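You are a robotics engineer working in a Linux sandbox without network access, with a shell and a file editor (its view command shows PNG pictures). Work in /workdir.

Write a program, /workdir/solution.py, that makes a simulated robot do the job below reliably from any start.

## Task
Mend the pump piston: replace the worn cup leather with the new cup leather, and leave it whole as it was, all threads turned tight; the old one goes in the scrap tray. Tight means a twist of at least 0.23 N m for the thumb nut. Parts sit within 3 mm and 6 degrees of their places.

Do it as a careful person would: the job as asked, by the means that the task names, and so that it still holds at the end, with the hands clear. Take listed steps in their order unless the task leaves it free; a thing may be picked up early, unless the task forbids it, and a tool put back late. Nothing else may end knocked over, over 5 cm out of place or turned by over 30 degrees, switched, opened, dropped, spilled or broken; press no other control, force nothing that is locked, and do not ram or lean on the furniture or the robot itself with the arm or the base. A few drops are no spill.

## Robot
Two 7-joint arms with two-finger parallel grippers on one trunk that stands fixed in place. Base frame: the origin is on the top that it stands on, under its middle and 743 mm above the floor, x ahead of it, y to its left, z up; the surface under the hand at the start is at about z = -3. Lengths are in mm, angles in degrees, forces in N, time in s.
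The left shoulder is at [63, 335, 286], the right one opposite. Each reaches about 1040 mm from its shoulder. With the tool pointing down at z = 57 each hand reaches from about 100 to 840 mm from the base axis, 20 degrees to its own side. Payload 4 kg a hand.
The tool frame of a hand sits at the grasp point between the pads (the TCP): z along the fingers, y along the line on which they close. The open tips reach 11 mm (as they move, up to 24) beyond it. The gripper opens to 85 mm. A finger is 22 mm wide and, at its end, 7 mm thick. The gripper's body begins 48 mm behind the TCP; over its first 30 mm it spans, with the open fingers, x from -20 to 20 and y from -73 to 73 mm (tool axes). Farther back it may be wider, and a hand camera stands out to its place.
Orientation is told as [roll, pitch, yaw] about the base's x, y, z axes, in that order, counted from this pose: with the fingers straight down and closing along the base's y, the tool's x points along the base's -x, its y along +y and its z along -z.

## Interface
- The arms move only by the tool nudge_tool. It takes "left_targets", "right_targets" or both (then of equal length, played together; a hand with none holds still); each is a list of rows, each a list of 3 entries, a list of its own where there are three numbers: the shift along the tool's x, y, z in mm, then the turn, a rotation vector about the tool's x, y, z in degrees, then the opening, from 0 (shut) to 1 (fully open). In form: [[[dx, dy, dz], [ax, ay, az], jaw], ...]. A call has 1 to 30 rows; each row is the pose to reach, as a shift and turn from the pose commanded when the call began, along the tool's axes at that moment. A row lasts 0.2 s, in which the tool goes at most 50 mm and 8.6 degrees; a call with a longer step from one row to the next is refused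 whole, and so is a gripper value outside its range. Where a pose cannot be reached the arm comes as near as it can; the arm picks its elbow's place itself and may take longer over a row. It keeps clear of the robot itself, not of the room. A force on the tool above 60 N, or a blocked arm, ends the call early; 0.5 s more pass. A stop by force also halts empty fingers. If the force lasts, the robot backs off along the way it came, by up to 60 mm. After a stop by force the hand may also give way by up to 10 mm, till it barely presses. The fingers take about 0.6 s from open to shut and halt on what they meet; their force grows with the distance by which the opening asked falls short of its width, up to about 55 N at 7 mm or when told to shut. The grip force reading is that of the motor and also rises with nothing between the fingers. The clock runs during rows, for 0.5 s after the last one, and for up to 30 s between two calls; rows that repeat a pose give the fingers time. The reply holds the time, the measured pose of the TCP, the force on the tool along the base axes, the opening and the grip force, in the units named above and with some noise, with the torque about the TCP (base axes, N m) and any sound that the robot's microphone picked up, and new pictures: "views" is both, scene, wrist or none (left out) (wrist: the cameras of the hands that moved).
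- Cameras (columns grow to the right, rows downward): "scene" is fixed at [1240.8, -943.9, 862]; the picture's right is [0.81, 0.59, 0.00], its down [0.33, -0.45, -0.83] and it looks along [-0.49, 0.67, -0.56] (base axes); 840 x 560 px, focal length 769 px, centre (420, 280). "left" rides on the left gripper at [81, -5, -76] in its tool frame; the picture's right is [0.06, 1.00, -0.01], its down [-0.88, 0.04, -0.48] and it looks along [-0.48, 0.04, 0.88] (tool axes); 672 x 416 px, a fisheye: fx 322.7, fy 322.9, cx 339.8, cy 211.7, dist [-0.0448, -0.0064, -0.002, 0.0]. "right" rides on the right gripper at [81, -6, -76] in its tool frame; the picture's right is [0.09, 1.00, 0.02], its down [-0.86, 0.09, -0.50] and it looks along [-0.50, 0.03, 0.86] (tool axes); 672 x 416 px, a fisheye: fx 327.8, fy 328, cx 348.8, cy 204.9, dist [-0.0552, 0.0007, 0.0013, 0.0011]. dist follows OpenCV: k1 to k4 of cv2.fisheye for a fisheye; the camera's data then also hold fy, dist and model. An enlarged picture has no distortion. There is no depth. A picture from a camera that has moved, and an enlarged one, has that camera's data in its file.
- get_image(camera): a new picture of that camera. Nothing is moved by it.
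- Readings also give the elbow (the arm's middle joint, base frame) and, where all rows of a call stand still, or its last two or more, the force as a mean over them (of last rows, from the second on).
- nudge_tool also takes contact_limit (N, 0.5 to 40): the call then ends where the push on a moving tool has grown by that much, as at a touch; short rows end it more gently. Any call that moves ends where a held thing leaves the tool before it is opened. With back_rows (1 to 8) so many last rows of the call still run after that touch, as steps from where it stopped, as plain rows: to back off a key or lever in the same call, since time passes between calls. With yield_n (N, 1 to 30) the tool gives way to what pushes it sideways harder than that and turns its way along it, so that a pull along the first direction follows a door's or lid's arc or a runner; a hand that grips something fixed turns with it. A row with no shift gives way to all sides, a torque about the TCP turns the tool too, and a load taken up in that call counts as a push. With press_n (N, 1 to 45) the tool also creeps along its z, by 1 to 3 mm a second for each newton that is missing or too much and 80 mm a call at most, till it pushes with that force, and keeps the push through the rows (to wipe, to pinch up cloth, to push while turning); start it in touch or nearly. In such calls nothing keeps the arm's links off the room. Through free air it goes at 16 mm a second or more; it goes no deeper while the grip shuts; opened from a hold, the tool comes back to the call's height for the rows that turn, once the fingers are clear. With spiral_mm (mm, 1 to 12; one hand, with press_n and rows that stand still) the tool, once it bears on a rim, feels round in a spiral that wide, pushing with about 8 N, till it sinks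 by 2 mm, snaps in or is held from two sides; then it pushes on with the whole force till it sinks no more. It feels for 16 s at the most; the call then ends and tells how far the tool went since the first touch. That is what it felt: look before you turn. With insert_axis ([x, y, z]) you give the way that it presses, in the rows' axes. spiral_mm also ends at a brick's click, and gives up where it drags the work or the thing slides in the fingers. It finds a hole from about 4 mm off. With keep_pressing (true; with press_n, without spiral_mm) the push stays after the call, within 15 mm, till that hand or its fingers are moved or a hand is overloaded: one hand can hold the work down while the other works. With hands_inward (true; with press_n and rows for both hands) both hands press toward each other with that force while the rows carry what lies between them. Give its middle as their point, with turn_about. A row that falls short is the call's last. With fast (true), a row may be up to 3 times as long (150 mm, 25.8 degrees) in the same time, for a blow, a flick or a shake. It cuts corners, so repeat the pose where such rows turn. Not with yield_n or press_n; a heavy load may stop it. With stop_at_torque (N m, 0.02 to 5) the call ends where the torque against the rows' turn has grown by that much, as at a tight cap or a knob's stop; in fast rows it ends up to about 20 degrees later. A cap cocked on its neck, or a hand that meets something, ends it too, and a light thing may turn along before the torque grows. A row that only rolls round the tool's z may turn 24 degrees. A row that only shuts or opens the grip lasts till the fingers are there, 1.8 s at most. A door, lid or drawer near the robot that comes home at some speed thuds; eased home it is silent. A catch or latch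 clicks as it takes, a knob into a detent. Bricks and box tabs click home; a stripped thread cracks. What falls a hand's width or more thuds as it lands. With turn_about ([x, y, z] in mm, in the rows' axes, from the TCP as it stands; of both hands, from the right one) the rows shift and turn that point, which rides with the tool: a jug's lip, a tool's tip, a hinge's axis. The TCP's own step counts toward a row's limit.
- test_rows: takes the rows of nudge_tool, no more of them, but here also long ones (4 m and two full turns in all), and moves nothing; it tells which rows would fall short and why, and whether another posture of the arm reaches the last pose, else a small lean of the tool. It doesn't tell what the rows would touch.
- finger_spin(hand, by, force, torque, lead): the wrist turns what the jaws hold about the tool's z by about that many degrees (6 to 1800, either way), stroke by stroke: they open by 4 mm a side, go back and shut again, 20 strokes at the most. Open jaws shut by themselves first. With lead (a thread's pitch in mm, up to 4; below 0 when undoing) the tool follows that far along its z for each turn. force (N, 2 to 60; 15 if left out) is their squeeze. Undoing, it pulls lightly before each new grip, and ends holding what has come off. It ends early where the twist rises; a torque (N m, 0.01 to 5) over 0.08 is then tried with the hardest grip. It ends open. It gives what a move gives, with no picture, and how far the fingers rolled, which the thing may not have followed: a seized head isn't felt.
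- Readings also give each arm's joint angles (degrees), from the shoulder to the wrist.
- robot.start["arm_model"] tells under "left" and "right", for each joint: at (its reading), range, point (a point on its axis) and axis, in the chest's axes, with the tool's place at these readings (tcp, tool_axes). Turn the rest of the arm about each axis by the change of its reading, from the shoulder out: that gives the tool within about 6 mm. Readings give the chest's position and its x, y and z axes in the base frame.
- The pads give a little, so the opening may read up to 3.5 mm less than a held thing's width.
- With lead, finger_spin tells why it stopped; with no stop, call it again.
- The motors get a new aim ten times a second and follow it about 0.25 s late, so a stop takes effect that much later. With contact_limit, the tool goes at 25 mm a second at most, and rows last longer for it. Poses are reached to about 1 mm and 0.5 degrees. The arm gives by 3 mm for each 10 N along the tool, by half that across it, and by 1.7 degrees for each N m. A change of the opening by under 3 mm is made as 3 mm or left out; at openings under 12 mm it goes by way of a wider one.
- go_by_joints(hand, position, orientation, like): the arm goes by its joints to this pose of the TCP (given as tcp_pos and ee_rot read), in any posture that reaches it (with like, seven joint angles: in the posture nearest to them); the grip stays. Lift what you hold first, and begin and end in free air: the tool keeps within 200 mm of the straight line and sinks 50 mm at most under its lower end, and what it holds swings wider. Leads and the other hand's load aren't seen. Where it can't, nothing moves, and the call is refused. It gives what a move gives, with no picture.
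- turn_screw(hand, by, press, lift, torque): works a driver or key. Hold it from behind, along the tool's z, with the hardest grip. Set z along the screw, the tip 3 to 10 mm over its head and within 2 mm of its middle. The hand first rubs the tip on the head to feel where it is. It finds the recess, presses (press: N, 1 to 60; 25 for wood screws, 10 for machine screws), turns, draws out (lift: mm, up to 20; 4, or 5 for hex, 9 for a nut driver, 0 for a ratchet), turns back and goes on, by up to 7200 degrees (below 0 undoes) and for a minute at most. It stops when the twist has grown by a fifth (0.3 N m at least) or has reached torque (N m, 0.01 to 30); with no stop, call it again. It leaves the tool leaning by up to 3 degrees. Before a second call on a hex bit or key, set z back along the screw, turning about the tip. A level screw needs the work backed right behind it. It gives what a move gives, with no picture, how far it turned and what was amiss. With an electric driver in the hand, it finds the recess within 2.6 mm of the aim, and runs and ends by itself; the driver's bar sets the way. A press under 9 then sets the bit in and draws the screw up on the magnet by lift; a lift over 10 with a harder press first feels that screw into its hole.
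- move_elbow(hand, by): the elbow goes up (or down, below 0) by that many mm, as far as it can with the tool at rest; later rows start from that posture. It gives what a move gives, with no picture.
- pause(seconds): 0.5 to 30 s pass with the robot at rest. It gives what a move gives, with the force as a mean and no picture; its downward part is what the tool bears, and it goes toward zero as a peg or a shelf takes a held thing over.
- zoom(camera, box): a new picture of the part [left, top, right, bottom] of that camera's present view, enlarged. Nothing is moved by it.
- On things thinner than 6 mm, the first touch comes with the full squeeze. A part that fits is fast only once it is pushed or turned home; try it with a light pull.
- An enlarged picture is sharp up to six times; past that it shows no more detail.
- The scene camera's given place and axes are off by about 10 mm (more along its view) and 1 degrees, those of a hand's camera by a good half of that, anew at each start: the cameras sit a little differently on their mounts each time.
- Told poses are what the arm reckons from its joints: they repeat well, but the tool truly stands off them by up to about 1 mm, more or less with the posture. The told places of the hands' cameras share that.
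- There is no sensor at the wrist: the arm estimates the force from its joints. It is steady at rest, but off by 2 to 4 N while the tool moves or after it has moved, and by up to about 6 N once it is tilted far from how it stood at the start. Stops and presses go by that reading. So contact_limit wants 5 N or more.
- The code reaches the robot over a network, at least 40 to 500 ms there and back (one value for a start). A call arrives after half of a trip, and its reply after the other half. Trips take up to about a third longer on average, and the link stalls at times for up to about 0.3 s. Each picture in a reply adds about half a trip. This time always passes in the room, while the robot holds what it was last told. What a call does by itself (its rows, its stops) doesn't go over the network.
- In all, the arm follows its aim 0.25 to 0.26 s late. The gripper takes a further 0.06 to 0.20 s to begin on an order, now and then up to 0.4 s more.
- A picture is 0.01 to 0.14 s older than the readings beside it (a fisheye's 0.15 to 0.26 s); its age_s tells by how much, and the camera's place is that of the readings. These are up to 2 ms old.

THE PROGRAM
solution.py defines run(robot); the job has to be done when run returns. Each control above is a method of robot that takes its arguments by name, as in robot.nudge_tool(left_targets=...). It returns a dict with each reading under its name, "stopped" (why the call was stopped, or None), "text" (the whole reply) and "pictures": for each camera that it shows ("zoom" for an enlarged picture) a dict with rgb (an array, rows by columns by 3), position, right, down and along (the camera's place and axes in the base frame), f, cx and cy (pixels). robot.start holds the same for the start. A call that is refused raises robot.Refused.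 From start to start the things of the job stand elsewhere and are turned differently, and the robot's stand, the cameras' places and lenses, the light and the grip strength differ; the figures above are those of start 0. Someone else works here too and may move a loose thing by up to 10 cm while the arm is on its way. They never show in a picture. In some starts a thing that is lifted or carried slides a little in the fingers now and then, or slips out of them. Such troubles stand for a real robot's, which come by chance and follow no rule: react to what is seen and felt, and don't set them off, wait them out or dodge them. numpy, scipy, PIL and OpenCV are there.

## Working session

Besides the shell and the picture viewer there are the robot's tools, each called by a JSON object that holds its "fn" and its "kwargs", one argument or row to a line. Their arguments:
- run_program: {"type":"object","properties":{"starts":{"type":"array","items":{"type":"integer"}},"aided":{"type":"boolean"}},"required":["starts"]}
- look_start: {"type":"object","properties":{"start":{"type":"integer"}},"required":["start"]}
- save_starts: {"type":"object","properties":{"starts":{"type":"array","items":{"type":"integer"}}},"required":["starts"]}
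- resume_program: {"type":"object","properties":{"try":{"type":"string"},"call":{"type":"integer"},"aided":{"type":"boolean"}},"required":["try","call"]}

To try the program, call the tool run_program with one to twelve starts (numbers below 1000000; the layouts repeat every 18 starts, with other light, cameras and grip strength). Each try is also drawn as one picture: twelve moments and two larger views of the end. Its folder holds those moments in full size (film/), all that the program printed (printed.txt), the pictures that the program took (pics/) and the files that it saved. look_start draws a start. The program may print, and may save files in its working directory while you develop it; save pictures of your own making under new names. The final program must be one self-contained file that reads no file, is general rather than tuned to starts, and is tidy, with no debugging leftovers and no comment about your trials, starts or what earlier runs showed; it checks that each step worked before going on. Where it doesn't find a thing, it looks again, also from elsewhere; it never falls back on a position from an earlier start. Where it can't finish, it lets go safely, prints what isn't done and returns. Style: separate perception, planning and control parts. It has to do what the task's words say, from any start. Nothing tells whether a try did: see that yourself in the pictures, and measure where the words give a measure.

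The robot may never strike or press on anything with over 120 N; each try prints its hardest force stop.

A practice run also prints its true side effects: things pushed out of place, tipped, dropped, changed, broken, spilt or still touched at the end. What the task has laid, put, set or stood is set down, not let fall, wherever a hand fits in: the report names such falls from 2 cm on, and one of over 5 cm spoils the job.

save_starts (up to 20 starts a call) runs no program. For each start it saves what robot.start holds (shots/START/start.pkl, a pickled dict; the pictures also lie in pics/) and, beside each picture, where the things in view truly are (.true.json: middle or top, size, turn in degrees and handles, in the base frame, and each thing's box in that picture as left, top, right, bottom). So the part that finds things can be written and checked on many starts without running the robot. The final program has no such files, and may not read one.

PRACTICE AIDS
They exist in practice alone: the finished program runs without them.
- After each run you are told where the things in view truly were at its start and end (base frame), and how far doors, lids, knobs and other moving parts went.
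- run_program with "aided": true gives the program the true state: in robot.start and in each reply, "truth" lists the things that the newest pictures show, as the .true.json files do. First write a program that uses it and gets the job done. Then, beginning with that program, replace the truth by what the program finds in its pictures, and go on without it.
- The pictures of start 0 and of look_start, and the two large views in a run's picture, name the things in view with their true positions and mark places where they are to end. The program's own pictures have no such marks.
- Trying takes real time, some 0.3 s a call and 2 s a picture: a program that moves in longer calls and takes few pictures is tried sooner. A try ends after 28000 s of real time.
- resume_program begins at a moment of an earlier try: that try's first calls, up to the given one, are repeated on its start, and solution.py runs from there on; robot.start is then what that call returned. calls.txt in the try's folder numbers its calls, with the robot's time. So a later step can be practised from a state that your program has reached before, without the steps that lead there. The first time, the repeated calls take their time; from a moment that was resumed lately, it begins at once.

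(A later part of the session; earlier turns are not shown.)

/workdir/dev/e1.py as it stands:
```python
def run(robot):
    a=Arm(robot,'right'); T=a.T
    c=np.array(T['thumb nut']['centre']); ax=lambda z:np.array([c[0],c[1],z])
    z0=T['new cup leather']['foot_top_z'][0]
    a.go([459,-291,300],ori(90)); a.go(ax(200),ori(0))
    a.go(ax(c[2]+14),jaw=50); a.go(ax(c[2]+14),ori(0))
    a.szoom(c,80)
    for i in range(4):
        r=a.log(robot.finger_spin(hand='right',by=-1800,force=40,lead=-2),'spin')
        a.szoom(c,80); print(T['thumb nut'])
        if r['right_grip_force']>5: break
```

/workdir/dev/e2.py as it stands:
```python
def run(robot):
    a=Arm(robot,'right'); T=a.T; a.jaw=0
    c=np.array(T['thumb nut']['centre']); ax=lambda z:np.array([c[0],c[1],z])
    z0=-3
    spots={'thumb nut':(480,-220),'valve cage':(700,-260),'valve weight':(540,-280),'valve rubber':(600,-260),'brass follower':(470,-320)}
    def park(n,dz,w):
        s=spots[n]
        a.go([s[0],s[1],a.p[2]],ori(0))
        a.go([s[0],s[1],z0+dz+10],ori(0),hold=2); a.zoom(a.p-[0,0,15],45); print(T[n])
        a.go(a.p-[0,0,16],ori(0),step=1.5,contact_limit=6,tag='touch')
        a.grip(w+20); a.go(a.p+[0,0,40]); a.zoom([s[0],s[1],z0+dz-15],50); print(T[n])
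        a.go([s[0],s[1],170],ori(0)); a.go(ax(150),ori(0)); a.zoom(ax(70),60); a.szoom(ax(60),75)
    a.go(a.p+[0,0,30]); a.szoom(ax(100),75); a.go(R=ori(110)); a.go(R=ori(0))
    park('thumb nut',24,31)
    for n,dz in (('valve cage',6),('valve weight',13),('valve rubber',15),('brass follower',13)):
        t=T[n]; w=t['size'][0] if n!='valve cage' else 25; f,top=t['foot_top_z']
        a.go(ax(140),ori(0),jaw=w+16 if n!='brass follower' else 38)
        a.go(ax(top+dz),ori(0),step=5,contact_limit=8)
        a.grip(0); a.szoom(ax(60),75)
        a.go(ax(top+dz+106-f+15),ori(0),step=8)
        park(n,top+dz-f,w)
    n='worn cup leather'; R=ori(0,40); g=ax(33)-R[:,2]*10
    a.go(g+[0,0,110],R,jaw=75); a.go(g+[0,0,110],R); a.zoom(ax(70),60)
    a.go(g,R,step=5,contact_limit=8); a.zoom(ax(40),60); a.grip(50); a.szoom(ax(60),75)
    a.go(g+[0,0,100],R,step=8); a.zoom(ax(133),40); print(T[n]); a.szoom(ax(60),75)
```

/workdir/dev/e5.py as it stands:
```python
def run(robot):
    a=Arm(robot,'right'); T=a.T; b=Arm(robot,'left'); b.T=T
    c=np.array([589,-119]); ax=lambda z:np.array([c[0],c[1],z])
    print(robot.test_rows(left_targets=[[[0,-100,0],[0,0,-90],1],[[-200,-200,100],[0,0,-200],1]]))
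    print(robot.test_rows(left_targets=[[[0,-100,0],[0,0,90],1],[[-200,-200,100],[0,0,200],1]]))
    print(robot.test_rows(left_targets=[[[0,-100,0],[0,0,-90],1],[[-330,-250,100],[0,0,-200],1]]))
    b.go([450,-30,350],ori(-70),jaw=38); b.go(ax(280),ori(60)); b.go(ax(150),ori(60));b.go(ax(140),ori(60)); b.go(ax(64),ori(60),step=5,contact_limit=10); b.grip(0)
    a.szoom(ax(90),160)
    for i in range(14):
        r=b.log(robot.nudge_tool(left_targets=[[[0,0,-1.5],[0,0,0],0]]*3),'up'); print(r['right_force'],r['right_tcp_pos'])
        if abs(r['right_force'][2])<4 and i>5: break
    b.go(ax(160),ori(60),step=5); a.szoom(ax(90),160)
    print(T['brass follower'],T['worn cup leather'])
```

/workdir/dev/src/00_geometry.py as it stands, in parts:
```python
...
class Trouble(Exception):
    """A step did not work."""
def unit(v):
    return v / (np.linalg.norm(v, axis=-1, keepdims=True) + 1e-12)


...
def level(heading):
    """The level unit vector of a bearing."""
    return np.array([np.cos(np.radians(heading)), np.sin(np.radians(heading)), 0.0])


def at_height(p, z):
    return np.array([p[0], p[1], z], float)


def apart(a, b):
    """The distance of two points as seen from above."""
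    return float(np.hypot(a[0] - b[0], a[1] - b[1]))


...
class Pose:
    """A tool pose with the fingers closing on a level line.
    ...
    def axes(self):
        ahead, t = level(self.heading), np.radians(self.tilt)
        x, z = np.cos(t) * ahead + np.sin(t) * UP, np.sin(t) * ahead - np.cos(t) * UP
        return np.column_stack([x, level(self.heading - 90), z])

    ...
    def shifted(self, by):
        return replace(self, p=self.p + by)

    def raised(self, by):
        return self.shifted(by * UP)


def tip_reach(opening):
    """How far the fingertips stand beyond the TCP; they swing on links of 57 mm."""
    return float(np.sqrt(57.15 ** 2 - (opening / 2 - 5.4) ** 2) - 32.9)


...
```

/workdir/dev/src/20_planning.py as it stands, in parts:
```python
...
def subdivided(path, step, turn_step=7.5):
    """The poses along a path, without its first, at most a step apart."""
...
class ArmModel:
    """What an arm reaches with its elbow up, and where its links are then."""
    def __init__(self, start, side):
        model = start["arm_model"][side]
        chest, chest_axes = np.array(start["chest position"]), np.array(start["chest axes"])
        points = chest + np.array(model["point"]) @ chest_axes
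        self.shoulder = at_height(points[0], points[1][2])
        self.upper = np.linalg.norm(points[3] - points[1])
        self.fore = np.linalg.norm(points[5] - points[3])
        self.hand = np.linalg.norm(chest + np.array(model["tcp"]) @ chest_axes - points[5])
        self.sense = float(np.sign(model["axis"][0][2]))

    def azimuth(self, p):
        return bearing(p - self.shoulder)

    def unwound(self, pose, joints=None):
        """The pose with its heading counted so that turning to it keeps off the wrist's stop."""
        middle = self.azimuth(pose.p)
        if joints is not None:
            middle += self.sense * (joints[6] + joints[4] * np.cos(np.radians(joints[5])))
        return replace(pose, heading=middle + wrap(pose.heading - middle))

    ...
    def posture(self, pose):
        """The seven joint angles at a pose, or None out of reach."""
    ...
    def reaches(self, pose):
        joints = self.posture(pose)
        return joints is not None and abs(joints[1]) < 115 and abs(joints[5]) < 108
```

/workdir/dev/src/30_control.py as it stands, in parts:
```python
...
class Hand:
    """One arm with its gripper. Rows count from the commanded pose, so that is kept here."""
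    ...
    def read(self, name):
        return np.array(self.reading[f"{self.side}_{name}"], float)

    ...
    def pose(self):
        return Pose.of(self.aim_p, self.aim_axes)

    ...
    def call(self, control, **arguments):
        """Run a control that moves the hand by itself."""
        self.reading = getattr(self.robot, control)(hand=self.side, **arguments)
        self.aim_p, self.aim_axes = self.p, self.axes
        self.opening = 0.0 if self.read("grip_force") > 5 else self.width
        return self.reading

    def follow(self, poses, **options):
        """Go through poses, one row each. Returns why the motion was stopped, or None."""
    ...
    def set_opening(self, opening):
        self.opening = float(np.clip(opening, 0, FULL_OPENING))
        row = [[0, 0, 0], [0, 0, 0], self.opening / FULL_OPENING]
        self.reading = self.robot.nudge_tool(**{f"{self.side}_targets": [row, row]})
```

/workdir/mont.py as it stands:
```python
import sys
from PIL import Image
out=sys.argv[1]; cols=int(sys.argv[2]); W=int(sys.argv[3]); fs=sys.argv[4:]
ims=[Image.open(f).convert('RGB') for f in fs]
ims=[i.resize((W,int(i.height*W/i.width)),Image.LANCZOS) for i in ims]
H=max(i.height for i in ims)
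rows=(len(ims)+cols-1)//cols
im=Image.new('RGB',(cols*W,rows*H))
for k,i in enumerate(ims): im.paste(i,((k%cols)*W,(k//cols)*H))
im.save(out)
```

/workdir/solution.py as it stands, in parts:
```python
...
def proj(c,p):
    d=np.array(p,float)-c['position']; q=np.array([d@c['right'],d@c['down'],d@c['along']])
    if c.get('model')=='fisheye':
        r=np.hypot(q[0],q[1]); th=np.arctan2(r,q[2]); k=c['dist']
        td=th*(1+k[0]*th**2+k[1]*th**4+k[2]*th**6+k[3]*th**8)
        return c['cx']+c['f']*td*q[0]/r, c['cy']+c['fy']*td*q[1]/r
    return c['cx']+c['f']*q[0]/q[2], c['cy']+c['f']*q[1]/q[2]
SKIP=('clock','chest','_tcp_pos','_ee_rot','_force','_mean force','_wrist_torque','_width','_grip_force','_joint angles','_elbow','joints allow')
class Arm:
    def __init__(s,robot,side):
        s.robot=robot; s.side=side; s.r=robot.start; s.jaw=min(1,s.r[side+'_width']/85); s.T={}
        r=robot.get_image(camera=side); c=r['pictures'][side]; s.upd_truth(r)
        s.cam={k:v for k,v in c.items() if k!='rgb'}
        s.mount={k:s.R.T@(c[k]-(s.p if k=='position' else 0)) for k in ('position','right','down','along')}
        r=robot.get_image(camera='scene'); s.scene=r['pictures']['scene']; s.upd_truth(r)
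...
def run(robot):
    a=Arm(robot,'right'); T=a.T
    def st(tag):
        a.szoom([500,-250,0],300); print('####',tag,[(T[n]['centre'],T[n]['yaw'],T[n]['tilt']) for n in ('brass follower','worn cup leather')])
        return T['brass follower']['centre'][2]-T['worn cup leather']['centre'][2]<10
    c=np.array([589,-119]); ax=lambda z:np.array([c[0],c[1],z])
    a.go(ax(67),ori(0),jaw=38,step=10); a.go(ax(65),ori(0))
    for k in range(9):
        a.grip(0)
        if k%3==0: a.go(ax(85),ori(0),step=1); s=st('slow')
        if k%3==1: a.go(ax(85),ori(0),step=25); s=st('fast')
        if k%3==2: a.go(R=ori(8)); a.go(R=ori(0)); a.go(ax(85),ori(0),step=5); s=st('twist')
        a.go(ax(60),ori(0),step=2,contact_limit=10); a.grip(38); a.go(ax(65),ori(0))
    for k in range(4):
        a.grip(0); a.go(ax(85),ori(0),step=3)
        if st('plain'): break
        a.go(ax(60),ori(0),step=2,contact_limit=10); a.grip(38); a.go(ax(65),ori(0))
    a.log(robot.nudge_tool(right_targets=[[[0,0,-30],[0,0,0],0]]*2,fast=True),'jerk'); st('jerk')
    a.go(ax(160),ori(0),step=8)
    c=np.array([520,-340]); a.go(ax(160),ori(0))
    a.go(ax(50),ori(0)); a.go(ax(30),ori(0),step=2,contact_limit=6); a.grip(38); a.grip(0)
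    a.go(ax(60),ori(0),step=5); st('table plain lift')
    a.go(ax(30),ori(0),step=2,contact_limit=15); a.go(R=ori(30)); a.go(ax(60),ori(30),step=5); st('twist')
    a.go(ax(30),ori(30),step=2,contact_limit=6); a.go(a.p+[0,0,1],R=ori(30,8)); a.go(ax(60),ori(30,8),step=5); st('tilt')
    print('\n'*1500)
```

```bash
cd /workdir; df -h . | tail -1; cat > dev/e7.py <<'EOF'
import pickle,time
np.set_printoptions(precision=1,suppress=True,linewidth=200)
SKIP=('clock','chest','_tcp_pos','_ee_rot','_force','_mean force','_wrist_torque','_width','_grip_force','_joint angles','_elbow','joints allow','stopped')
class Spy:
    def __init__(s,robot):
        s.r=robot; s.start=robot.start; s.Refused=robot.Refused; s.T={t['name']:t for t in robot.start['truth']}; s.meta=[]; s.tag=''; s.last=robot.start; s.t0=time.time()
    def __getattr__(s,name):
        def f(**kw):
            r=getattr(s.r,name)(**kw)
            for t in r.get('truth') or []: s.T[t['name']]=t
            if 'clock' in r and 'left_width' in r:
                s.last=r
                side=kw.get('hand') or ('left' if 'left_targets' in kw else 'right'); g=lambda k:r.get(side+'_'+k)
                extra=[l for l in r['text'].split('\n') if not any(k in l.split(':')[0] for k in SKIP)]
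                print(' ',name[:6],r['clock'],int(time.time()-s.t0),side[0],g('tcp_pos'),g('ee_rot'),'F',g('mean force') or g('force'),'w',g('width'),g('grip_force'),'j',np.round(g('joint angles')).astype(int).tolist(),(r['stopped'] or '')[:110],extra or '')
            for c,p in (r.get('pictures') or {}).items():
                s.meta.append(dict(tag=s.tag,cam=kw.get('camera',c),kind=c,pic={k:v for k,v in p.items() if k!='rgb'},truth=r.get('truth'),read={k:v for k,v in s.last.items() if 'tcp' in k or 'rot' in k or 'width' in k}))
                pickle.dump(s.meta,open('meta.pkl','wb'))
            return r
        return f
def proj(c,p):
    d=np.array(p,float)-c['position']; q=np.array([d@c['right'],d@c['down'],d@c['along']])
    if c.get('model')=='fisheye':
        r=np.hypot(q[0],q[1]); th=np.arctan2(r,q[2]); k=c['dist']
        td=th*(1+k[0]*th**2+k[1]*th**4+k[2]*th**6+k[3]*th**8)
        return c['cx']+c['f']*td*q[0]/r, c['cy']+c['fy']*td*q[1]/r
    return c['cx']+c['f']*q[0]/q[2], c['cy']+c['f']*q[1]/q[2]
def run(robot):
    try: job(Spy(robot))
    except Trouble as e: print('#TROUBLE',e)
    print('\n'*1500)
def job(robot):
    T=robot.T; st=robot.start
    H={s:Hand(robot,s) for s in ('left','right')}
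    for s,h in H.items():
        h.m=ArmModel(st,s); c=st['pictures'][s]; h.mount={k:h.axes.T@(c[k]-(h.p if k=='position' else 0)) for k in ('position','right','down','along')}
    def go(h,*goals,step=30,settle=0,**kw):
        path=[h.m.unwound(h.pose,h.joints)]+[h.m.unwound(g) for g in goals]
        r=h.follow(subdivided(path,step)+[goals[-1]]*settle,**kw)
        if r and 'contact_limit' not in kw: print('#STOP',robot.tag,r)
        return r
    def zoom(h,p,rad,tag):
        robot.tag=tag
        c=dict(st['pictures'][h.side]); c.update({k:h.axes@v+(h.p if k=='position' else 0) for k,v in h.mount.items()})
        u,v=proj(c,p); k=c['f']*rad/np.linalg.norm(np.array(p)-c['position'])
        robot.zoom(camera=h.side,box=[max(0,u-k),max(0,v-k),min(672,u+k),min(416,v+k)])
    def raw(cam,tag): robot.tag=tag; robot.get_image(camera=cam)
    def show(n): print('#',robot.tag,n,T[n]['centre'],T[n]['yaw'],T[n]['tilt'])
    nut=T['thumb nut']; ax=lambda z:at_height(nut['centre'],z); top=ax(nut['foot_top_z'][1])
    z0=T['new cup leather']['foot_top_z'][0]; S=T['new cup leather']['size'][0]/55
    a,b=H['right'],H['left']
    if not a.m.reaches(Pose(ax(60),0)): a,b=b,a
    def rest(h):
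        az=-35 if h.side=='right' else 0
        P=Pose(at_height(h.m.shoulder+330*level(az),380),az,0)
        if h.p[2]<280: go(h,Pose(at_height(h.p,200),h.pose.heading),Pose(at_height(h.p+unit(h.m.shoulder-h.p)*130,335),h.pose.heading),P,step=45)
        else: go(h,Pose(at_height(h.p,370),h.pose.heading),P,step=45)
    def enter(h,P):
        go(h,Pose(at_height(P.p+unit(h.m.shoulder-P.p)*130,335),P.heading),P,step=45,settle=1)
    def calib(h):
        az=h.m.azimuth(top)
        for i,(rel,tilt,q) in enumerate([(120,0,(0,0,90)),(120,0,(0,0,40)),(10,0,(45,40,50)),(-110,0,(45,-40,50)),(-110,0,(0,0,40)),(0,40,(0,0,45)),(0,30,(40,0,170))]):
            P=Pose(top,az+rel*h.m.sense,tilt); P=P.shifted(-P.axes@np.array(q,float))
            if not h.m.reaches(P): print('#skip',i); continue
            if i==0: enter(h,P)
            else: go(h,P,settle=1)
            zoom(h,top-UP*20,50,'calib%d'%i)
            if i in (0,2,3,6): raw(h.side,'calib%d'%i)
    rest(a); rest(b); raw('scene','survey'); calib(b); rest(b); calib(a)
    az=a.m.azimuth(top)
    # spots
    def clear(p):
        d=[apart(p,s)-30 for s in spots.values()]+[apart(p,top)-75,apart(p,T['new cup leather']['centre'])-45,apart(p,T['scrap tray']['top'])-85,apart(p,T['firebrick']['centre'])-60,apart(p,(0,0))-100,apart(p,(60,-330))-120]
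        if 'pump piston leaflet' in T:
            L=T['pump piston leaflet']; d.append((np.array(L['centre'])-p)@level(L['yaw']+90)-L['size'][1]/2-30)
        else: d.append(p[0]-150)
        return min(d)
    spots={}
    for n in ('valve cage','thumb nut','valve weight','valve rubber','brass follower'):
        C=[ax(z0)+r*level(t) for r in range(110,260,10) for t in range(0,360,10)]
        hh=H['left'] if n=='brass follower' else a
        C=[p for p in C if clear(p)>40 and all(k.m.reaches(Pose(at_height(p,z),0)) for k in (a,hh) for z in (20,170))]
        if n=='valve cage': C=[p for p in C if p[0]>top[0]+60]
        spots[n]=C[0]
    Z=lambda z:z0+z*S
    # name: grip width, foot on rod, tip height over foot, height, extra opening
    PT={'thumb nut':(31,95.2,3,14.3,16),'valve cage':(21,36.3,50,59,16),'valve weight':(25,61.3,2.5,12,16),'valve rubber':(35,53.5,1.5,8,16),'brass follower':(27,30.5,14,23,11)}
    rod=Z(109.5)
    def held(h,n,tag,off):
        zoom(h,h.p+h.axes[:,2]*off,40 if n!='valve cage' else 50,tag+' '+n); show(n)
        if h.read('grip_force')<3 or h.width<10: 
            robot.pause(seconds=3); raw('scene','lost'); raw(h.side,'lost'); show(n); raise Trouble('lost '+n)
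    def park(h,n,hd):
        w,f,t,ht,ex=PT[n]; dz=t*S+tip_reach(w*S); s=spots[n]
        go(h,Pose(ax(rod+8+dz),hd),step=8,settle=1); held(h,n,'off',15)
        go(h,Pose(at_height(s,rod+8+dz),hd),Pose(s+UP*(dz+8),hd))
        go(h,Pose(s+UP*(dz-8),hd),step=1.5,contact_limit=6)
        if h.width<10: held(h,n,'down',15)
        h.set_opening(w*S+ex); go(h,h.pose.raised(45),settle=1); zoom(h,s+UP*ht/2,50,'parked '+n); show(n)
        go(h,Pose(at_height(s,rod+50),hd))
    def grab(h,n,foot,hd):
        w,f,t,ht,ex=PT[n]; dz=t*S+tip_reach(w*S)
        h.opening=w*S+ex
        go(h,Pose(foot+UP*(dz+ht*S+15),hd),step=20)
        go(h,Pose(foot+UP*dz,hd),step=5,contact_limit=8); h.set_opening(0 if n!='valve rubber' else w*S-4)
    go(a,Pose(ax(rod+50),az)); grab(a,'thumb nut',ax(nut['foot_top_z'][0]),az)
    for i in range(8):
        r=a.call('finger_spin',by=-1800,force=40,lead=-1.5)
        if 'come off' in (r['stopped'] or ''): break
    go(a,a.pose.raised(10),step=5); park(a,'thumb nut',az)
    for n in ('valve cage','valve weight','valve rubber'):
        a.opening=70; go(a,Pose(ax(rod+40),az),settle=1); zoom(a,ax(Z(70)),60,'stack '+n)
        grab(a,n,ax(Z(PT[n][1])),az); park(a,n,az)
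        for m in PT: show(m) if m in T else 0
        show('worn cup leather')
        if apart(T['worn cup leather']['centre'],top)>5: raise Trouble('stuck')
    a.opening=70; go(a,Pose(ax(rod+40),az),settle=1); zoom(a,ax(Z(70)),60,'stack brass follower')
    R,L=H['right'],H['left']; azl=L.m.azimuth(top)
    hd=70 if a is R else 180
    if a is L: rest(L)
    G=Pose(ax(Z(35)),hd,75); G=G.shifted(-G.axes[:,2]*10); B=G.shifted(-G.axes[:,2]*50)
    R.opening=80; go(R,Pose(at_height(B.p,200),hd,20),B.raised(120),B.raised(20)); go(R,G,step=5,contact_limit=10); R.set_opening(55*S-4)
    hl=hd-180
    enter(L,Pose(ax(rod+60),hl)); grab(L,'brass follower',ax(Z(30.5)),hl)
    go(L,L.pose.raised(40),step=4)
    R.set_opening(80); go(R,B.raised(20),B.raised(120),Pose(at_height(B.p-level(hd)*150,250),hd,20),step=20); rest(R)
    park(L,'brass follower',hl); rest(L)
    # worn leather
    tray=np.array(T['scrap tray']['top']); hd=az if a is R else 180
    def lean(foot,hd):
        P=Pose(foot+UP*9*S,hd,40); return P.shifted(-P.axes[:,2]*(tip_reach(55*S)-5)+P.axes[:,0]*5)
    G=lean(ax(Z(26.8)),hd); R.opening=80
    go(R,G.raised(115),settle=1); zoom(R,ax(Z(60)),50,'stack worn cup leather'); go(R,G.raised(25),step=20); go(R,G,step=5,contact_limit=8); R.set_opening(55*S-5)
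    go(R,G.raised(83*S+10),step=8,settle=1); held(R,'worn cup leather','off',12)
    P=lean(tray,R.m.azimuth(tray) if a is R else 130)
    go(R,Pose(at_height(P.p,R.p[2]),P.heading,40),settle=1); raw('right','tray'); P=lean(np.array(T['scrap tray']['top']),P.heading); go(R,P.raised(40),P.raised(25)); go(R,P.raised(-5),step=3,contact_limit=6)
    R.set_opening(55*S+6); go(R,R.pose.raised(80),step=15,settle=1); raw('right','in tray'); show('worn cup leather')
    go(R,R.pose.raised(80))
    if a is L: rest(R); enter(L,Pose(ax(200),az))
    n='new cup leather'; a.opening=80
    for k in range(3):
        c=at_height(T[n]['centre'],z0)
        hd=min(range(-40,50,10),key=lambda x:abs(x-10)/10-min(100,min(apart(c-level(x)*d,top) for d in range(0,150,10)))) if a is R else az
        G=lean(c,hd); go(a,G.raised(160),G.raised(60),settle=1); zoom(a,c+UP*8,50,'table '+n); raw(a.side,'table '+n); show(n)
        if apart(c,T[n]['centre'])<2: break
    go(a,G.raised(25)); go(a,G,step=5,contact_limit=8); a.set_opening(55*S-5)
    def thread(n,G,f,w):
        up=rod-f+5
        go(a,replace(a.pose,p=at_height(a.p,G.p[2]+up+5)),G.raised(up+5),G.raised(up),settle=1); held(a,n,'over',15)
        r=go(a,G.raised(-6),step=4,contact_limit=10); print('# miss',n,a.p[2]-G.p[2])
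        if a.p[2]-G.p[2]>20:
            a.follow([a.pose]*2,press_n=8,spiral_mm=4,insert_axis=(a.axes.T@-UP).tolist()); go(a,replace(G,p=at_height(a.p,G.p[2]-6)),step=4,contact_limit=10); print('# miss2',n,a.p[2]-G.p[2])
        zoom(a,a.p,50,'seated '+n); show(n)
        a.set_opening(w); go(a,a.pose.raised(max(30,rod+40-a.p[2])),step=15,settle=1); zoom(a,ax(Z(70)),60,'built '+n); show(n)
    thread(n,lean(ax(Z(26.8)),az),Z(26.8),75)
    for n in ('brass follower','valve rubber','valve weight','valve cage','thumb nut'):
        w,f,t,ht,ex=PT[n]; dz=t*S+tip_reach(w*S); a.opening=70
        for k in range(3):
            c=at_height(T[n]['centre'],z0); go(a,Pose(at_height(c,rod+50),az),Pose(c+UP*(ht*S+35),az),settle=1); zoom(a,c+UP*ht/2,50,'table '+n); raw(a.side,'table '+n); show(n)
            if apart(c,T[n]['centre'])<2: break
            go(a,Pose(at_height(c,rod+50),az))
        grab(a,n,c,az)
        if n!='thumb nut': thread(n,Pose(ax(Z(f)+dz),az),Z(f),w*S+ex)
    go(a,Pose(at_height(c,rod+dz+10),az),Pose(ax(rod+dz+10),az),Pose(ax(rod+dz+4),az),settle=1); held(a,n,'over',15)
    go(a,Pose(ax(rod+dz-12),az),step=2,contact_limit=6); zoom(a,a.p,50,'seated '+n); show(n)
    for i in range(7):
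        r=a.call('finger_spin',by=1800,force=30,lead=1.25*S,torque=0.35); raw(a.side,'spin'); show(n)
        if r['stopped']: break
    a.set_opening(70); go(a,a.pose.raised(40),step=10,settle=1); zoom(a,ax(Z(70)),60,'built '+n); show(n)
EOF
cat dev/src/00* dev/src/20* dev/src/30* dev/e7.py > solution.py
```

```text
/dev/vda        252G  1.6G   80G   2% /
```

{"fn": "run_program", "kwargs": {
  "starts": [1,3],
  "aided": true
}}

```text
start 1: the program ran to its end; ended at 419 s after 62 calls; force stops 0; side effects: none; picture: runs/012_start1/film.png
truly, at the start (base frame, mm): new cup leather middle [456.0, -209.0, 0.0], turned -123.0 degrees; brass follower middle [498.0, -113.0, 35.0], turned -6.0 degrees; valve rubber middle [498.0, -113.0, 51.0], turned -6.0 degrees; valve weight middle [498.0, -113.0, 62.0], turned -6.0 degrees; valve cage middle [498.0, -113.0, 60.0], turned -6.0 degrees; thumb nut middle [498.0, -113.0, 100.0], turned 100.0 degrees; worn cup leather middle [498.0, -113.0, 28.0], turned -6.0 degrees; scrap tray top [800.0, -106.0, -5.0], turned 3.0 degrees; pump piston leaflet middle [493.0, 215.0, 131.0], turned -17.0 degrees; firebrick middle [341.0, -296.0, 2.0], turned -49.0 degrees
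truly, at the end (base frame, mm): new cup leather middle [456.0, -209.0, 0.0], turned -123.0 degrees; brass follower middle [498.0, -113.0, 35.0], turned -6.0 degrees; valve rubber middle [498.0, -113.0, 51.0], turned -6.0 degrees; valve weight middle [498.0, -113.0, 62.0], turned -6.0 degrees; valve cage middle [498.0, -113.0, 60.0], turned -6.0 degrees; thumb nut middle [498.0, -113.0, 108.0], turned 71.0 degrees; worn cup leather middle [498.0, -113.0, 28.0], turned -6.0 degrees; scrap tray top [800.0, -106.0, -5.0], turned 3.0 degrees; firebrick middle [341.0, -296.0, 2.0], turned -49.0 degrees; pump piston leaflet middle [493.0, 215.0, 131.0], turned -17.0 degrees; scrap tray middle [800.0, -106.0, 4.0], turned 3.0 degrees
.0', 'strokes: 2']
  finger 384.2 354 r [498.6, -112.8, 127.0] [0.2, 0.2, 5.0] F [-2.07, -1.47, -0.37] w 46.4 0.0 j [55, 42, 48, 94, 145, -60, 9] it turns too hard, or the strokes slip, at about 1.38 N m ['fingers rolled: -33.0', 'strokes: 3']
  finger 407.8 376 r [499.1, -113.4, 127.0] [0.2, 0.5, -19.0] F [-3.28, -1.61, -0.83] w 47.6 0.1 j [57, 44, 53, 94, 141, -63, -12] it turns too hard, or the strokes slip, at about 1.39 N m ['fingers rolled: -33.0', 'strokes: 3']
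  nudge_ 409.2 377 r [498.9, -113.1, 137.7] [0.2, 0.5, -19.0] F [-2.3, -2.2, -1.9] w 47.6 0.0 j [58, 43, 53, 93, 142, -64, -13]  
  nudge_ 413.8 380 r [497.9, -113.0, 138.8] [0.0, -0.2, -153.7] F [-1.4, -1.4, -1.1] w 47.6 0.0 j [67, 58, 81, 94, 122, -81, -132]  
# off thumb nut thumb nut [498.0, -113.0, 108.0] 71.0 0
  pause 417.9 384 r [498.0, -113.0, 139.0] [-0.1, -0.2, -153.7] F [-1.46, -1.54, -1.12] w 47.6 0.1 j [67, 58, 81, 94, 122, -81, -132]  
# lost thumb nut [498.0, -113.0, 108.0] 71.0 0
#TROUBLE lost thumb nut

start 3: the program crashed; ended at 64 s after 39 calls; force stops 0; side effects: none; picture: runs/012_start3/film.png
truly, at the start (base frame, mm): new cup leather middle [456.0, 5.0, 3.0], turned -131.0 degrees; brass follower middle [348.0, -98.0, 40.0], turned -5.0 degrees; valve rubber middle [348.0, -98.0, 57.0], turned -5.0 degrees; valve weight middle [348.0, -98.0, 68.0], turned -5.0 degrees; valve cage middle [348.0, -98.0, 66.0], turned -5.0 degrees; thumb nut middle [348.0, -98.0, 106.0], turned -5.0 degrees; worn cup leather middle [348.0, -98.0, 32.0], turned -5.0 degrees; scrap tray top [591.0, -106.0, -2.0], turned -82.0 degrees; pump piston leaflet middle [386.0, 212.0, 125.0], turned 12.0 degrees; firebrick middle [209.0, -239.0, 5.0], turned 32.0 degrees; scrap tray middle [591.0, -106.0, 8.0], turned -82.0 degrees; tallow crock middle [656.0, 362.0, 24.0], turned -33.0 degrees
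truly, at the end (base frame, mm): new cup leather middle [456.0, 5.0, 3.0], turned -131.0 degrees; brass follower middle [348.0, -98.0, 40.0], turned -5.0 degrees; valve rubber middle [348.0, -98.0, 57.0], turned -5.0 degrees; valve weight middle [348.0, -98.0, 68.0], turned -5.0 degrees; valve cage middle [348.0, -98.0, 66.0], turned -5.0 degrees; thumb nut middle [348.0, -98.0, 106.0], turned -5.0 degrees; worn cup leather middle [348.0, -98.0, 32.0], turned -5.0 degrees; scrap tray top [591.0, -106.0, -2.0], turned -82.0 degrees; firebrick middle [209.0, -239.0, 5.0], turned 32.0 degrees; scrap tray middle [591.0, -106.0, 8.0], turned -82.0 degrees; pump piston leaflet middle [386.0, 212.0, 125.0], turned 12.0 degrees
1, -36, 84, 26, 63, 100]  
  nudge_ 25.8 18 l [366.2, -40.2, 164.5] [-0.1, 0.0, 114.2] F [0.6, 0.5, 0.7] w 85.1 0.2 j [44, 32, -9, 92, 6, 57, 10]  
  nudge_ 29.9 22 l [353.6, -157.6, 163.8] [0.1, 0.1, -126.2] F [0.8, 1.1, 0.7] w 85.1 0.1 j [70, 43, 21, 72, -15, 68, -102]  
  nudge_ 31.6 25 l [347.5, -97.7, 154.1] [0.1, 0.0, -126.2] F [0.8, -0.1, 0.8] w 85.1 0.1 j [68, 37, 21, 86, -14, 60, -98]  
  nudge_ 35.7 28 l [331.5, -73.8, 148.6] [0.2, 39.9, 124.0] F [1.4, 1.4, 0.7] w 85.1 0.0 j [87, 26, 41, 135, 47, -24, -50]  
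  nudge_ 39.6 31 l [281.3, 0.8, 241.0] [-0.1, 30.3, 124.0] F [1.4, 0.7, 1.3] w 85.1 0.1 j [-21, 6, -81, 128, 20, 22, -19]  
  nudge_ 45.3 36 l [389.6, 329.1, 380.1] [-0.3, -0.2, 179.9] F [0.3, 0.8, -0.1] w 85.1 0.1 j [-35, 4, -38, 90, 3, 87, -3]  
  nudge_ 49.9 39 r [267.1, -256.4, 345.5] [0.0, -0.3, -65.7] F [-0.4, 0.3, -0.6] w 85.1 0.0 j [89, -24, 44, 111, 16, 86, 66]  
  nudge_ 53.4 41 r [347.5, -97.8, 204.3] [0.2, 0.1, -21.1] F [0.0, -0.3, -0.9] w 85.1 0.0 j [170, -25, 118, 111, 25, 60, 96]  
  nudge_ 54.7 43 r [347.4, -97.9, 154.3] [0.2, 0.1, -21.1] F [0.6, 0.4, 0.1] w 85.1 0.0 j [173, -31, 119, 116, 34, 53, 87]  
  nudge_ 58.5 46 r [287.9, -105.9, 164.0] [0.2, 0.0, -131.0] F [0.3, -0.8, 0.4] w 85.1 0.1 j [171, -24, 115, 123, 29, 50, -25]  
  nudge_ 62.8 51 r [295.7, -68.5, 164.0] [-0.1, 0.0, 109.0] F [-0.4, -0.7, -0.4] w 85.1 0.1 j [175, -33, 108, 118, 38, 57, -158]  
  nudge_ 64.4 53 r [348.3, -97.6, 153.6] [0.0, -0.1, 108.6] F [-0.4, -0.3, -0.3] w 85.1 0.1 j [169, -37, 110, 116, 42, 58, -151]  
#skip 5
#skip 6
Traceback (most recent call last):
  File "solution.py", line 320, in run
    try: job(Spy(robot))
         ~~~^^^^^^^^^^^^
  File "solution.py", line 373, in job
    C=[p for p in C if clear(p)>40 and all(k.m.reaches(Pose(at_height(p,z),0)) for k in (a,hh) for z in (20,170))]
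                       ~~~~~^^^
  File "solution.py", line 364, in clear
    d=[apart(p,s)-30 for s in spots.values()]+[apart(p,top)-75,apart(p,T['new cup leather']['centre'])-45,apart(p,T['scrap tray']['top'])-85,apart(p,T['firebrick']['centre'])-60,apart(p,(0,0))-100,apart(p,(60,-330))-120]
                                                                                                                  ~~~~~~~~~~~~~~~^^^^^^^
KeyError: 'top'
```

```bash
cd /workdir; for d in runs/01[23]*; do echo $d; grep '^#[A-Zs]\|^# miss\|finger\|^# spin\|^# built\|^# lost\|sound\|reach' $d/printed.txt | sed 's/F \[.*j \[[^]]*\]//' | cut -c1-220; done
```

```text
runs/012_start1
  finger 151.4 135 r [498.0, -112.9, 122.2] [-0.4, -0.3, 156.0]   ['fingers rolled: -850.0', 'strokes: 5']
  finger 224.6 206 r [498.1, -112.6, 125.3] [0.9, -0.4, 176.1]   ['fingers rolled: -740.0', 'strokes: 5']
  finger 308.8 287 r [498.4, -112.5, 127.3] [-0.4, 0.5, 8.9]  it turns too hard, or the strokes slip, at about 1.39 N m ['fingers rolled: -551.0', 'strokes: 7']
  finger 322.9 301 r [498.4, -112.4, 127.4] [0.0, 0.3, 31.0]  it turns too hard, or the strokes slip, at about 1.42 N m ['fingers rolled: -21.0', 'strokes: 2']
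  finger 346.4 320 r [498.7, -112.7, 127.3] [0.1, 0.0, 6.1]  it turns too hard, or the strokes slip, at about 1.42 N m ['fingers rolled: -34.0', 'strokes: 3']
  finger 360.6 333 r [498.7, -112.3, 127.4] [0.2, 0.1, 30.2]  it turns too hard, or the strokes slip, at about 1.40 N m ['fingers rolled: -21.0', 'strokes: 2']
  finger 384.2 354 r [498.6, -112.8, 127.0] [0.2, 0.2, 5.0]  it turns too hard, or the strokes slip, at about 1.38 N m ['fingers rolled: -33.0', 'strokes: 3']
  finger 407.8 376 r [499.1, -113.4, 127.0] [0.2, 0.5, -19.0]  it turns too hard, or the strokes slip, at about 1.39 N m ['fingers rolled: -33.0', 'strokes: 3']
# lost thumb nut [498.0, -113.0, 108.0] 71.0 0
#TROUBLE lost thumb nut
runs/012_start3
#skip 5
#skip 6
    C=[p for p in C if clear(p)>40 and all(k.m.reaches(Pose(at_height(p,z),0)) for k in (a,hh) for z in (20,170))]
```

```bash
cd /workdir; grep -B3 -A1 -m3 finger runs/012_start1/printed.txt | cut -c1-190; grep -n finger runs/012_start1/calls.txt | head -4;  cat > dev/spy.py <<'EOF'
import pickle,time
np.set_printoptions(precision=1,suppress=True,linewidth=200)
SKIP=('clock','chest','_tcp_pos','_ee_rot','_force','_mean force','_wrist_torque','_width','_grip_force','_joint angles','_elbow','joints allow','stopped')
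class Spy:
    def __init__(s,robot):
        s.r=robot; s.start=robot.start; s.Refused=robot.Refused; s.T={t['name']:t for t in robot.start.get('truth') or []}; s.meta=[]; s.tag=''; s.last=robot.start; s.t0=time.time()
    def __getattr__(s,name):
        def f(**kw):
            r=getattr(s.r,name)(**kw)
            for t in r.get('truth') or []: s.T.setdefault(t['name'],{}).update(t)
            if 'clock' in r and 'left_width' in r and name not in('get_image','zoom'):
                s.last=r
                side=kw.get('hand') or ('left' if 'left_targets' in kw else 'right'); g=lambda k:r.get(side+'_'+k)
                extra=[l for l in r['text'].split('\n') if not any(k in l.split(':')[0] for k in SKIP)]
                print(' ',name[:6],r['clock'],int(time.time()-s.t0),side[0],g('tcp_pos'),g('ee_rot'),'F',g('mean force') or g('force'),'T',g('wrist_torque')[2],'w',g('width'),g('grip_force'),'j',np.round(g('joint angles')).astype(int).tolist(),(r['stopped'] or '')[:110],extra or '')
            for c,p in (r.get('pictures') or {}).items():
                s.meta.append(dict(tag=s.tag,cam=kw.get('camera',c),kind=c,pic={k:v for k,v in p.items() if k!='rgb'},truth=r.get('truth'),read={k:v for k,v in s.last.items() if 'tcp' in k or 'rot' in k or 'width' in k}))
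                pickle.dump(s.meta,open('meta.pkl','wb'))
            return r
        return f
EOF
cat > dev/e8.py <<'EOF'
def run(robot):
    robot=Spy(robot); T=robot.T; h=Hand(robot,'right')
    sc=robot.get_image(camera='scene')['pictures']['scene']
    def look():
        d=np.array([498,-113,108])-sc['position']; u=sc['cx']+sc['f']*(d@sc['right'])/(d@sc['along']); v=sc['cy']+sc['f']*(d@sc['down'])/(d@sc['along'])
        robot.zoom(camera='right',box=[300,230,460,380]); print('#',T['thumb nut'])
    look()
    c=at_height([498,-113],125.3)
    def go(P,turn=20,**k): return h.follow(subdivided([replace(h.pose,heading=cur[0]),P],5,turn),**k)
    cur=[h.pose.heading if abs(h.pose.heading)<180 else h.pose.heading-360]
    for k in range(5):
        h.opening=42; go(Pose(c,-100)); cur[0]=-100; h.set_opening(0)
        for j in range(4):
            c=c+UP*1.3*60/360; go(Pose(c,cur[0]+60),stop_at_torque=0.6); cur[0]+=60
        go(Pose(c+UP*2,cur[0])); look(); go(Pose(c,cur[0])); h.set_opening(42); look()
    print('\n'*1500)
EOF
cat dev/src/00* dev/src/20* dev/src/30* dev/spy.py dev/e8.py > solution.py
```

```text
  nudge_ 83.3 69 r [497.8, -113.6, 148.7] [0.0, 0.0, -153.7] F [-0.9, 0.4, 1.0] w 48.4 0.1 j [64, 49, 69, 93, 133, -72, -140]  
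  nudge_ 85.3 70 r [497.7, -112.8, 118.4] [0.0, -0.1, -153.7] F [-1.0, -0.1, 0.1] w 48.0 0.1 j [63, 51, 67, 95, 130, -69, -138]  
  nudge_ 86.8 71 r [497.9, -112.9, 118.5] [0.1, -0.1, -153.6] F [-1.14, -0.27, 0.4] w 30.8 64.4 j [63, 51, 67, 95, 130, -69, -138]  
  finger 151.4 135 r [498.0, -112.9, 122.2] [-0.4, -0.3, 156.0] F [-0.76, -2.09, -1.76] w 46.0 0.0 j [31, 35, 8, 94, 174, -51, 135]  ['fingers rolled: -850.0', 'strokes: 5']
  finger 224.6 206 r [498.1, -112.6, 125.3] [0.9, -0.4, 176.1] F [-1.14, -1.03, -1.26] w 46.0 0.0 j [31, 36, 7, 92, 175, -53, 154]  ['fingers rolled: -740.0', 'strokes: 5']
  finger 308.8 287 r [498.4, -112.5, 127.3] [-0.4, 0.5, 8.9] F [-2.16, -1.28, -1.34] w 46.8 0.0 j [56, 43, 50, 94, 144, -62, 13] it turns too hard, or the strokes slip, at about 1.39 N m ['f
  finger 322.9 301 r [498.4, -112.4, 127.4] [0.0, 0.3, 31.0] F [-2.79, -0.39, -0.25] w 47.2 0.0 j [53, 40, 44, 94, 148, -59, 32] it turns too hard, or the strokes slip, at about 1.42 N m ['f
49:49 151.4 s finger_spin
50:50 224.6 s finger_spin
51:51 308.8 s finger_spin
52:52 322.9 s finger_spin
```

{"fn": "resume_program", "kwargs": {
  "try": "012_start1",
  "call": 50,
  "aided": true
}}

```text
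start 1: the program crashed; ended at 234 s after 8 calls; force stops 0; side effects: piston nut is still touched; picture: runs/013_start1/film.png
truly, at the start (base frame, mm): new cup leather middle [456.0, -209.0, 0.0], turned -123.0 degrees; brass follower middle [498.0, -113.0, 35.0], turned -6.0 degrees; valve rubber middle [498.0, -113.0, 51.0], turned -6.0 degrees; valve weight middle [498.0, -113.0, 62.0], turned -6.0 degrees; valve cage middle [498.0, -113.0, 60.0], turned -6.0 degrees; thumb nut middle [498.0, -113.0, 100.0], turned 100.0 degrees; worn cup leather middle [498.0, -113.0, 28.0], turned -6.0 degrees; scrap tray top [800.0, -106.0, -5.0], turned 3.0 degrees; pump piston leaflet middle [493.0, 215.0, 131.0], turned -17.0 degrees; firebrick middle [341.0, -296.0, 2.0], turned -49.0 degrees
truly, at the end (base frame, mm): new cup leather middle [456.0, -209.0, 0.0], turned -123.0 degrees; brass follower middle [498.0, -113.0, 35.0], turned -6.0 degrees; valve rubber middle [498.0, -113.0, 51.0], turned -6.0 degrees; valve weight middle [498.0, -113.0, 62.0], turned -6.0 degrees; valve cage middle [498.0, -113.0, 60.0], turned -6.0 degrees; thumb nut middle [498.0, -113.0, 107.0], turned 9.0 degrees; worn cup leather middle [498.0, -113.0, 28.0], turned -6.0 degrees; scrap tray top [800.0, -106.0, -5.0], turned 3.0 degrees; firebrick middle [341.0, -296.0, 2.0], turned -49.0 degrees; pump piston leaflet middle [493.0, 215.0, 131.0], turned -17.0 degrees; scrap tray middle [800.0, -106.0, 4.0], turned 3.0 degrees
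# {'name': 'thumb nut', 'centre': [498.0, -113.0, 106.0], 'size': [32.0, 32.0, 15.0], 'yaw': -109.0, 'tilt': 0, 'foot_top_z': [99.0, 114.0]}
  nudge_ 227.5 3 r [498.3, -112.4, 125.1] [0.0, -0.1, 79.9] F [-1.9, -2.2, 0.0] T -0.02 w 42.0 0.0 j [66, 56, 76, 95, 124, -76, 100]  
  nudge_ 229.0 4 r [498.2, -112.6, 125.2] [0.1, -0.1, 80.0] F [-2.52, -1.95, -1.33] T -0.02 w 31.6 63.2 j [66, 56, 76, 95, 124, -76, 100]  
  nudge_ 230.7 6 r [498.1, -112.6, 125.4] [0.1, 0.0, 140.1] F [-0.3, -0.6, 0.5] T -0.07 w 31.6 63.3 j [54, 41, 46, 94, 147, -59, 142]  
  nudge_ 232.2 8 r [498.0, -112.8, 125.7] [0.1, 0.0, -162.3] F [0.9, -2.5, 0.5] T 0.03 w 31.6 62.5 j [31, 35, 7, 93, 175, -52, 176]  
  nudge_ 233.2 9 r [497.9, -112.8, 125.7] [0.1, 0.0, -162.3] F [1.3, -2.8, 0.5] T 0.06 w 31.6 62.8 j [31, 35, 7, 93, 175, -52, 176]  ['right hand out of reach, approached as far as the arm can: row 1 (row 1: joint 5, 7 at its end (1 is at the shoulder); short by 0.0 mm and 17.0 degrees)']
Traceback (most recent call last):
  File "solution.py", line 325, in run
    c=c+UP*1.3*60/360; go(Pose(c,cur[0]+60),stop_at_torque=0.6); cur[0]+=60
                       ~~^^^^^^^^^^^^^^^^^^^^^^^^^^^^^^^^^^^^^^
  File "solution.py", line 320, in go
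    def go(P,turn=20,**k): return h.follow(subdivided([replace(h.pose,heading=cur[0]),P],5,turn),**k)
                                  ~~~~~~~~^^^^^^^^^^^^^^^^^^^^^^^^^^^^^^^^^^^^^^^^^^^^^^^^^^^^^^^^^^^
  File "solution.py", line 254, in follow
    self.reading = self.robot.nudge_tool(**{f"{self.side}_targets": rows}, **options)
                   ~~~~~~~~~~~~~~~~~~~~~^^^^^^^^^^^^^^^^^^^^^^^^^^^^^^^^^^^^^^^^^^^^^
  File "solution.py", line 300, in f
    r=getattr(s.r,name)(**kw)
Refused: row 1 steps farther than a row can; nothing moved
```

```bash
cd /workdir; d=$(ls -d runs/* | tail -1); grep . $d/printed.txt | sed 's/ j \[[^]]*\]//; s/.name.*centre//; s/.size.*yaw//; s/nudge_//' | cut -c1-150 | head -40; python3 mont.py pics/a.png 6 260 $d/pics/*zoom.png
```

```text
# {': [498.0, -113.0, 106.0], ': -109.0, 'tilt': 0, 'foot_top_z': [99.0, 114.0]}
   227.5 3 r [498.3, -112.4, 125.1] [0.0, -0.1, 79.9] F [-1.9, -2.2, 0.0] T -0.02 w 42.0 0.0  
   229.0 4 r [498.2, -112.6, 125.2] [0.1, -0.1, 80.0] F [-2.52, -1.95, -1.33] T -0.02 w 31.6 63.2  
   230.7 6 r [498.1, -112.6, 125.4] [0.1, 0.0, 140.1] F [-0.3, -0.6, 0.5] T -0.07 w 31.6 63.3  
   232.2 8 r [498.0, -112.8, 125.7] [0.1, 0.0, -162.3] F [0.9, -2.5, 0.5] T 0.03 w 31.6 62.5  
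   233.2 9 r [497.9, -112.8, 125.7] [0.1, 0.0, -162.3] F [1.3, -2.8, 0.5] T 0.06 w 31.6 62.8  ['right hand out of reach, approached as far as the arm 
Traceback (most recent call last):
  File "solution.py", line 325, in run
    c=c+UP*1.3*60/360; go(Pose(c,cur[0]+60),stop_at_torque=0.6); cur[0]+=60
                       ~~^^^^^^^^^^^^^^^^^^^^^^^^^^^^^^^^^^^^^^
  File "solution.py", line 320, in go
    def go(P,turn=20,**k): return h.follow(subdivided([replace(h.pose,heading=cur[0]),P],5,turn),**k)
                                  ~~~~~~~~^^^^^^^^^^^^^^^^^^^^^^^^^^^^^^^^^^^^^^^^^^^^^^^^^^^^^^^^^^^
  File "solution.py", line 254, in follow
    self.reading = self.robot.tool(**{f"{self.side}_targets": rows}, **options)
                   ~~~~~~~~~~~~~~~~~~~~~^^^^^^^^^^^^^^^^^^^^^^^^^^^^^^^^^^^^^^^^^^^^^
  File "solution.py", line 300, in f
    r=getattr(s.r,name)(**kw)
Refused: row 1 steps farther than a row can; nothing moved
```

```bash
cd /workdir; python3 - <<'EOF'
import pickle
st=pickle.load(open('shots/1/start.pkl','rb'))
S={k:st[k] for k in ('arm_model','chest position','chest axes')}
s=open('dev/e8.py').read()
s=s.replace("    c=at_height([498,-113],125.3)\n","""    c=at_height([498,-113],125.3); print('#',[k for k in robot.start if 'arm' in k or 'pic' in k])
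    m=ArmModel(%r,'right')
    h.go(h.pose.raised(200)); P=Pose(np.array([500.,-280,330]),0); h.go(replace(h.pose,p=P.p))
    h.call('go_by_joints',position=P.p.tolist(),orientation=Rotation.from_matrix(P.axes@TOOL_DOWN).as_euler('xyz',degrees=True).tolist(),like=m.posture(P).tolist())
    h.go(Pose(c+UP*60,-100),Pose(c+UP*30,-100))
"""%S)
open('dev/e8.py','w').write(s)
EOF
cat dev/src/00* dev/src/20* dev/src/30* dev/spy.py dev/e8.py > solution.py
```

```text
(no output)
```

{"fn": "resume_program", "kwargs": {
  "try": "012_start1",
  "call": 50,
  "aided": true
}}

```text
start 1: the program ran to its end; ended at 334 s after 65 calls; force stops 0; side effects: none; picture: runs/014_start1/film.png
truly, at the start (base frame, mm): new cup leather middle [456.0, -209.0, 0.0], turned -123.0 degrees; brass follower middle [498.0, -113.0, 35.0], turned -6.0 degrees; valve rubber middle [498.0, -113.0, 51.0], turned -6.0 degrees; valve weight middle [498.0, -113.0, 62.0], turned -6.0 degrees; valve cage middle [498.0, -113.0, 60.0], turned -6.0 degrees; thumb nut middle [498.0, -113.0, 100.0], turned 100.0 degrees; worn cup leather middle [498.0, -113.0, 28.0], turned -6.0 degrees; scrap tray top [800.0, -106.0, -5.0], turned 3.0 degrees; pump piston leaflet middle [493.0, 215.0, 131.0], turned -17.0 degrees; firebrick middle [341.0, -296.0, 2.0], turned -49.0 degrees
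truly, at the end (base frame, mm): new cup leather middle [456.0, -209.0, 0.0], turned -123.0 degrees; brass follower middle [498.0, -113.0, 35.0], turned -6.0 degrees; valve rubber middle [498.0, -113.0, 51.0], turned -6.0 degrees; valve weight middle [498.0, -113.0, 62.0], turned -6.0 degrees; valve cage middle [498.0, -113.0, 60.0], turned -6.0 degrees; thumb nut middle [498.0, -113.0, 108.0], turned 8.0 degrees; worn cup leather middle [498.0, -113.0, 28.0], turned -6.0 degrees; scrap tray top [800.0, -106.0, -5.0], turned 3.0 degrees; firebrick middle [341.0, -296.0, 2.0], turned -49.0 degrees; pump piston leaflet middle [493.0, 215.0, 131.0], turned -17.0 degrees; scrap tray middle [800.0, -106.0, 4.0], turned 3.0 degrees
1.2 64.2 j [26, 35, 0, 93, 0, 52, -6]  
  nudge_ 327.7 108 r [497.8, -113.0, 129.3] [0.1, 0.1, -100.0] F [-2.0, 0.4, 0.5] T 0.03 w 31.2 64.2 j [0, 43, -45, 92, 34, 60, 25]  
  nudge_ 329.4 110 r [498.0, -113.0, 129.8] [0.1, 0.2, -39.8] F [-1.4, -1.2, -0.1] T -0.03 w 31.2 63.8 j [-9, 53, -66, 91, 51, 70, 73]  
  nudge_ 330.4 111 r [497.8, -113.0, 131.0] [0.0, 0.2, -40.0] F [-1.1, -1.7, -2.9] T -0.03 w 31.2 63.4 j [-9, 53, -66, 91, 51, 70, 73]  
# {'name': 'thumb nut', 'centre': [498.0, -113.0, 110.0], 'size': [32.0, 32.0, 15.0], 'yaw': 9.0, 'tilt': 0, 'foot_top_z': [103.0, 118.0]}
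  nudge_ 331.8 114 r [497.5, -112.8, 129.5] [0.0, 0.2, -39.9] F [-1.9, -1.3, -0.9] T 0.05 w 31.2 63.3 j [-9, 53, -66, 91, 51, 70, 73]  
  nudge_ 333.1 115 r [497.5, -112.8, 129.6] [0.0, 0.2, -39.9] F [-1.83, -1.4, -0.44] T 0.06 w 42.0 0.0 j [-9, 53, -66, 91, 51, 70, 73]  
# {'name': 'thumb nut', 'centre': [498.0, -113.0, 108.0], 'size': [32.0, 32.0, 15.0], 'yaw': 8.0, 'tilt': 0, 'foot_top_z': [100.0, 115.0]}
```

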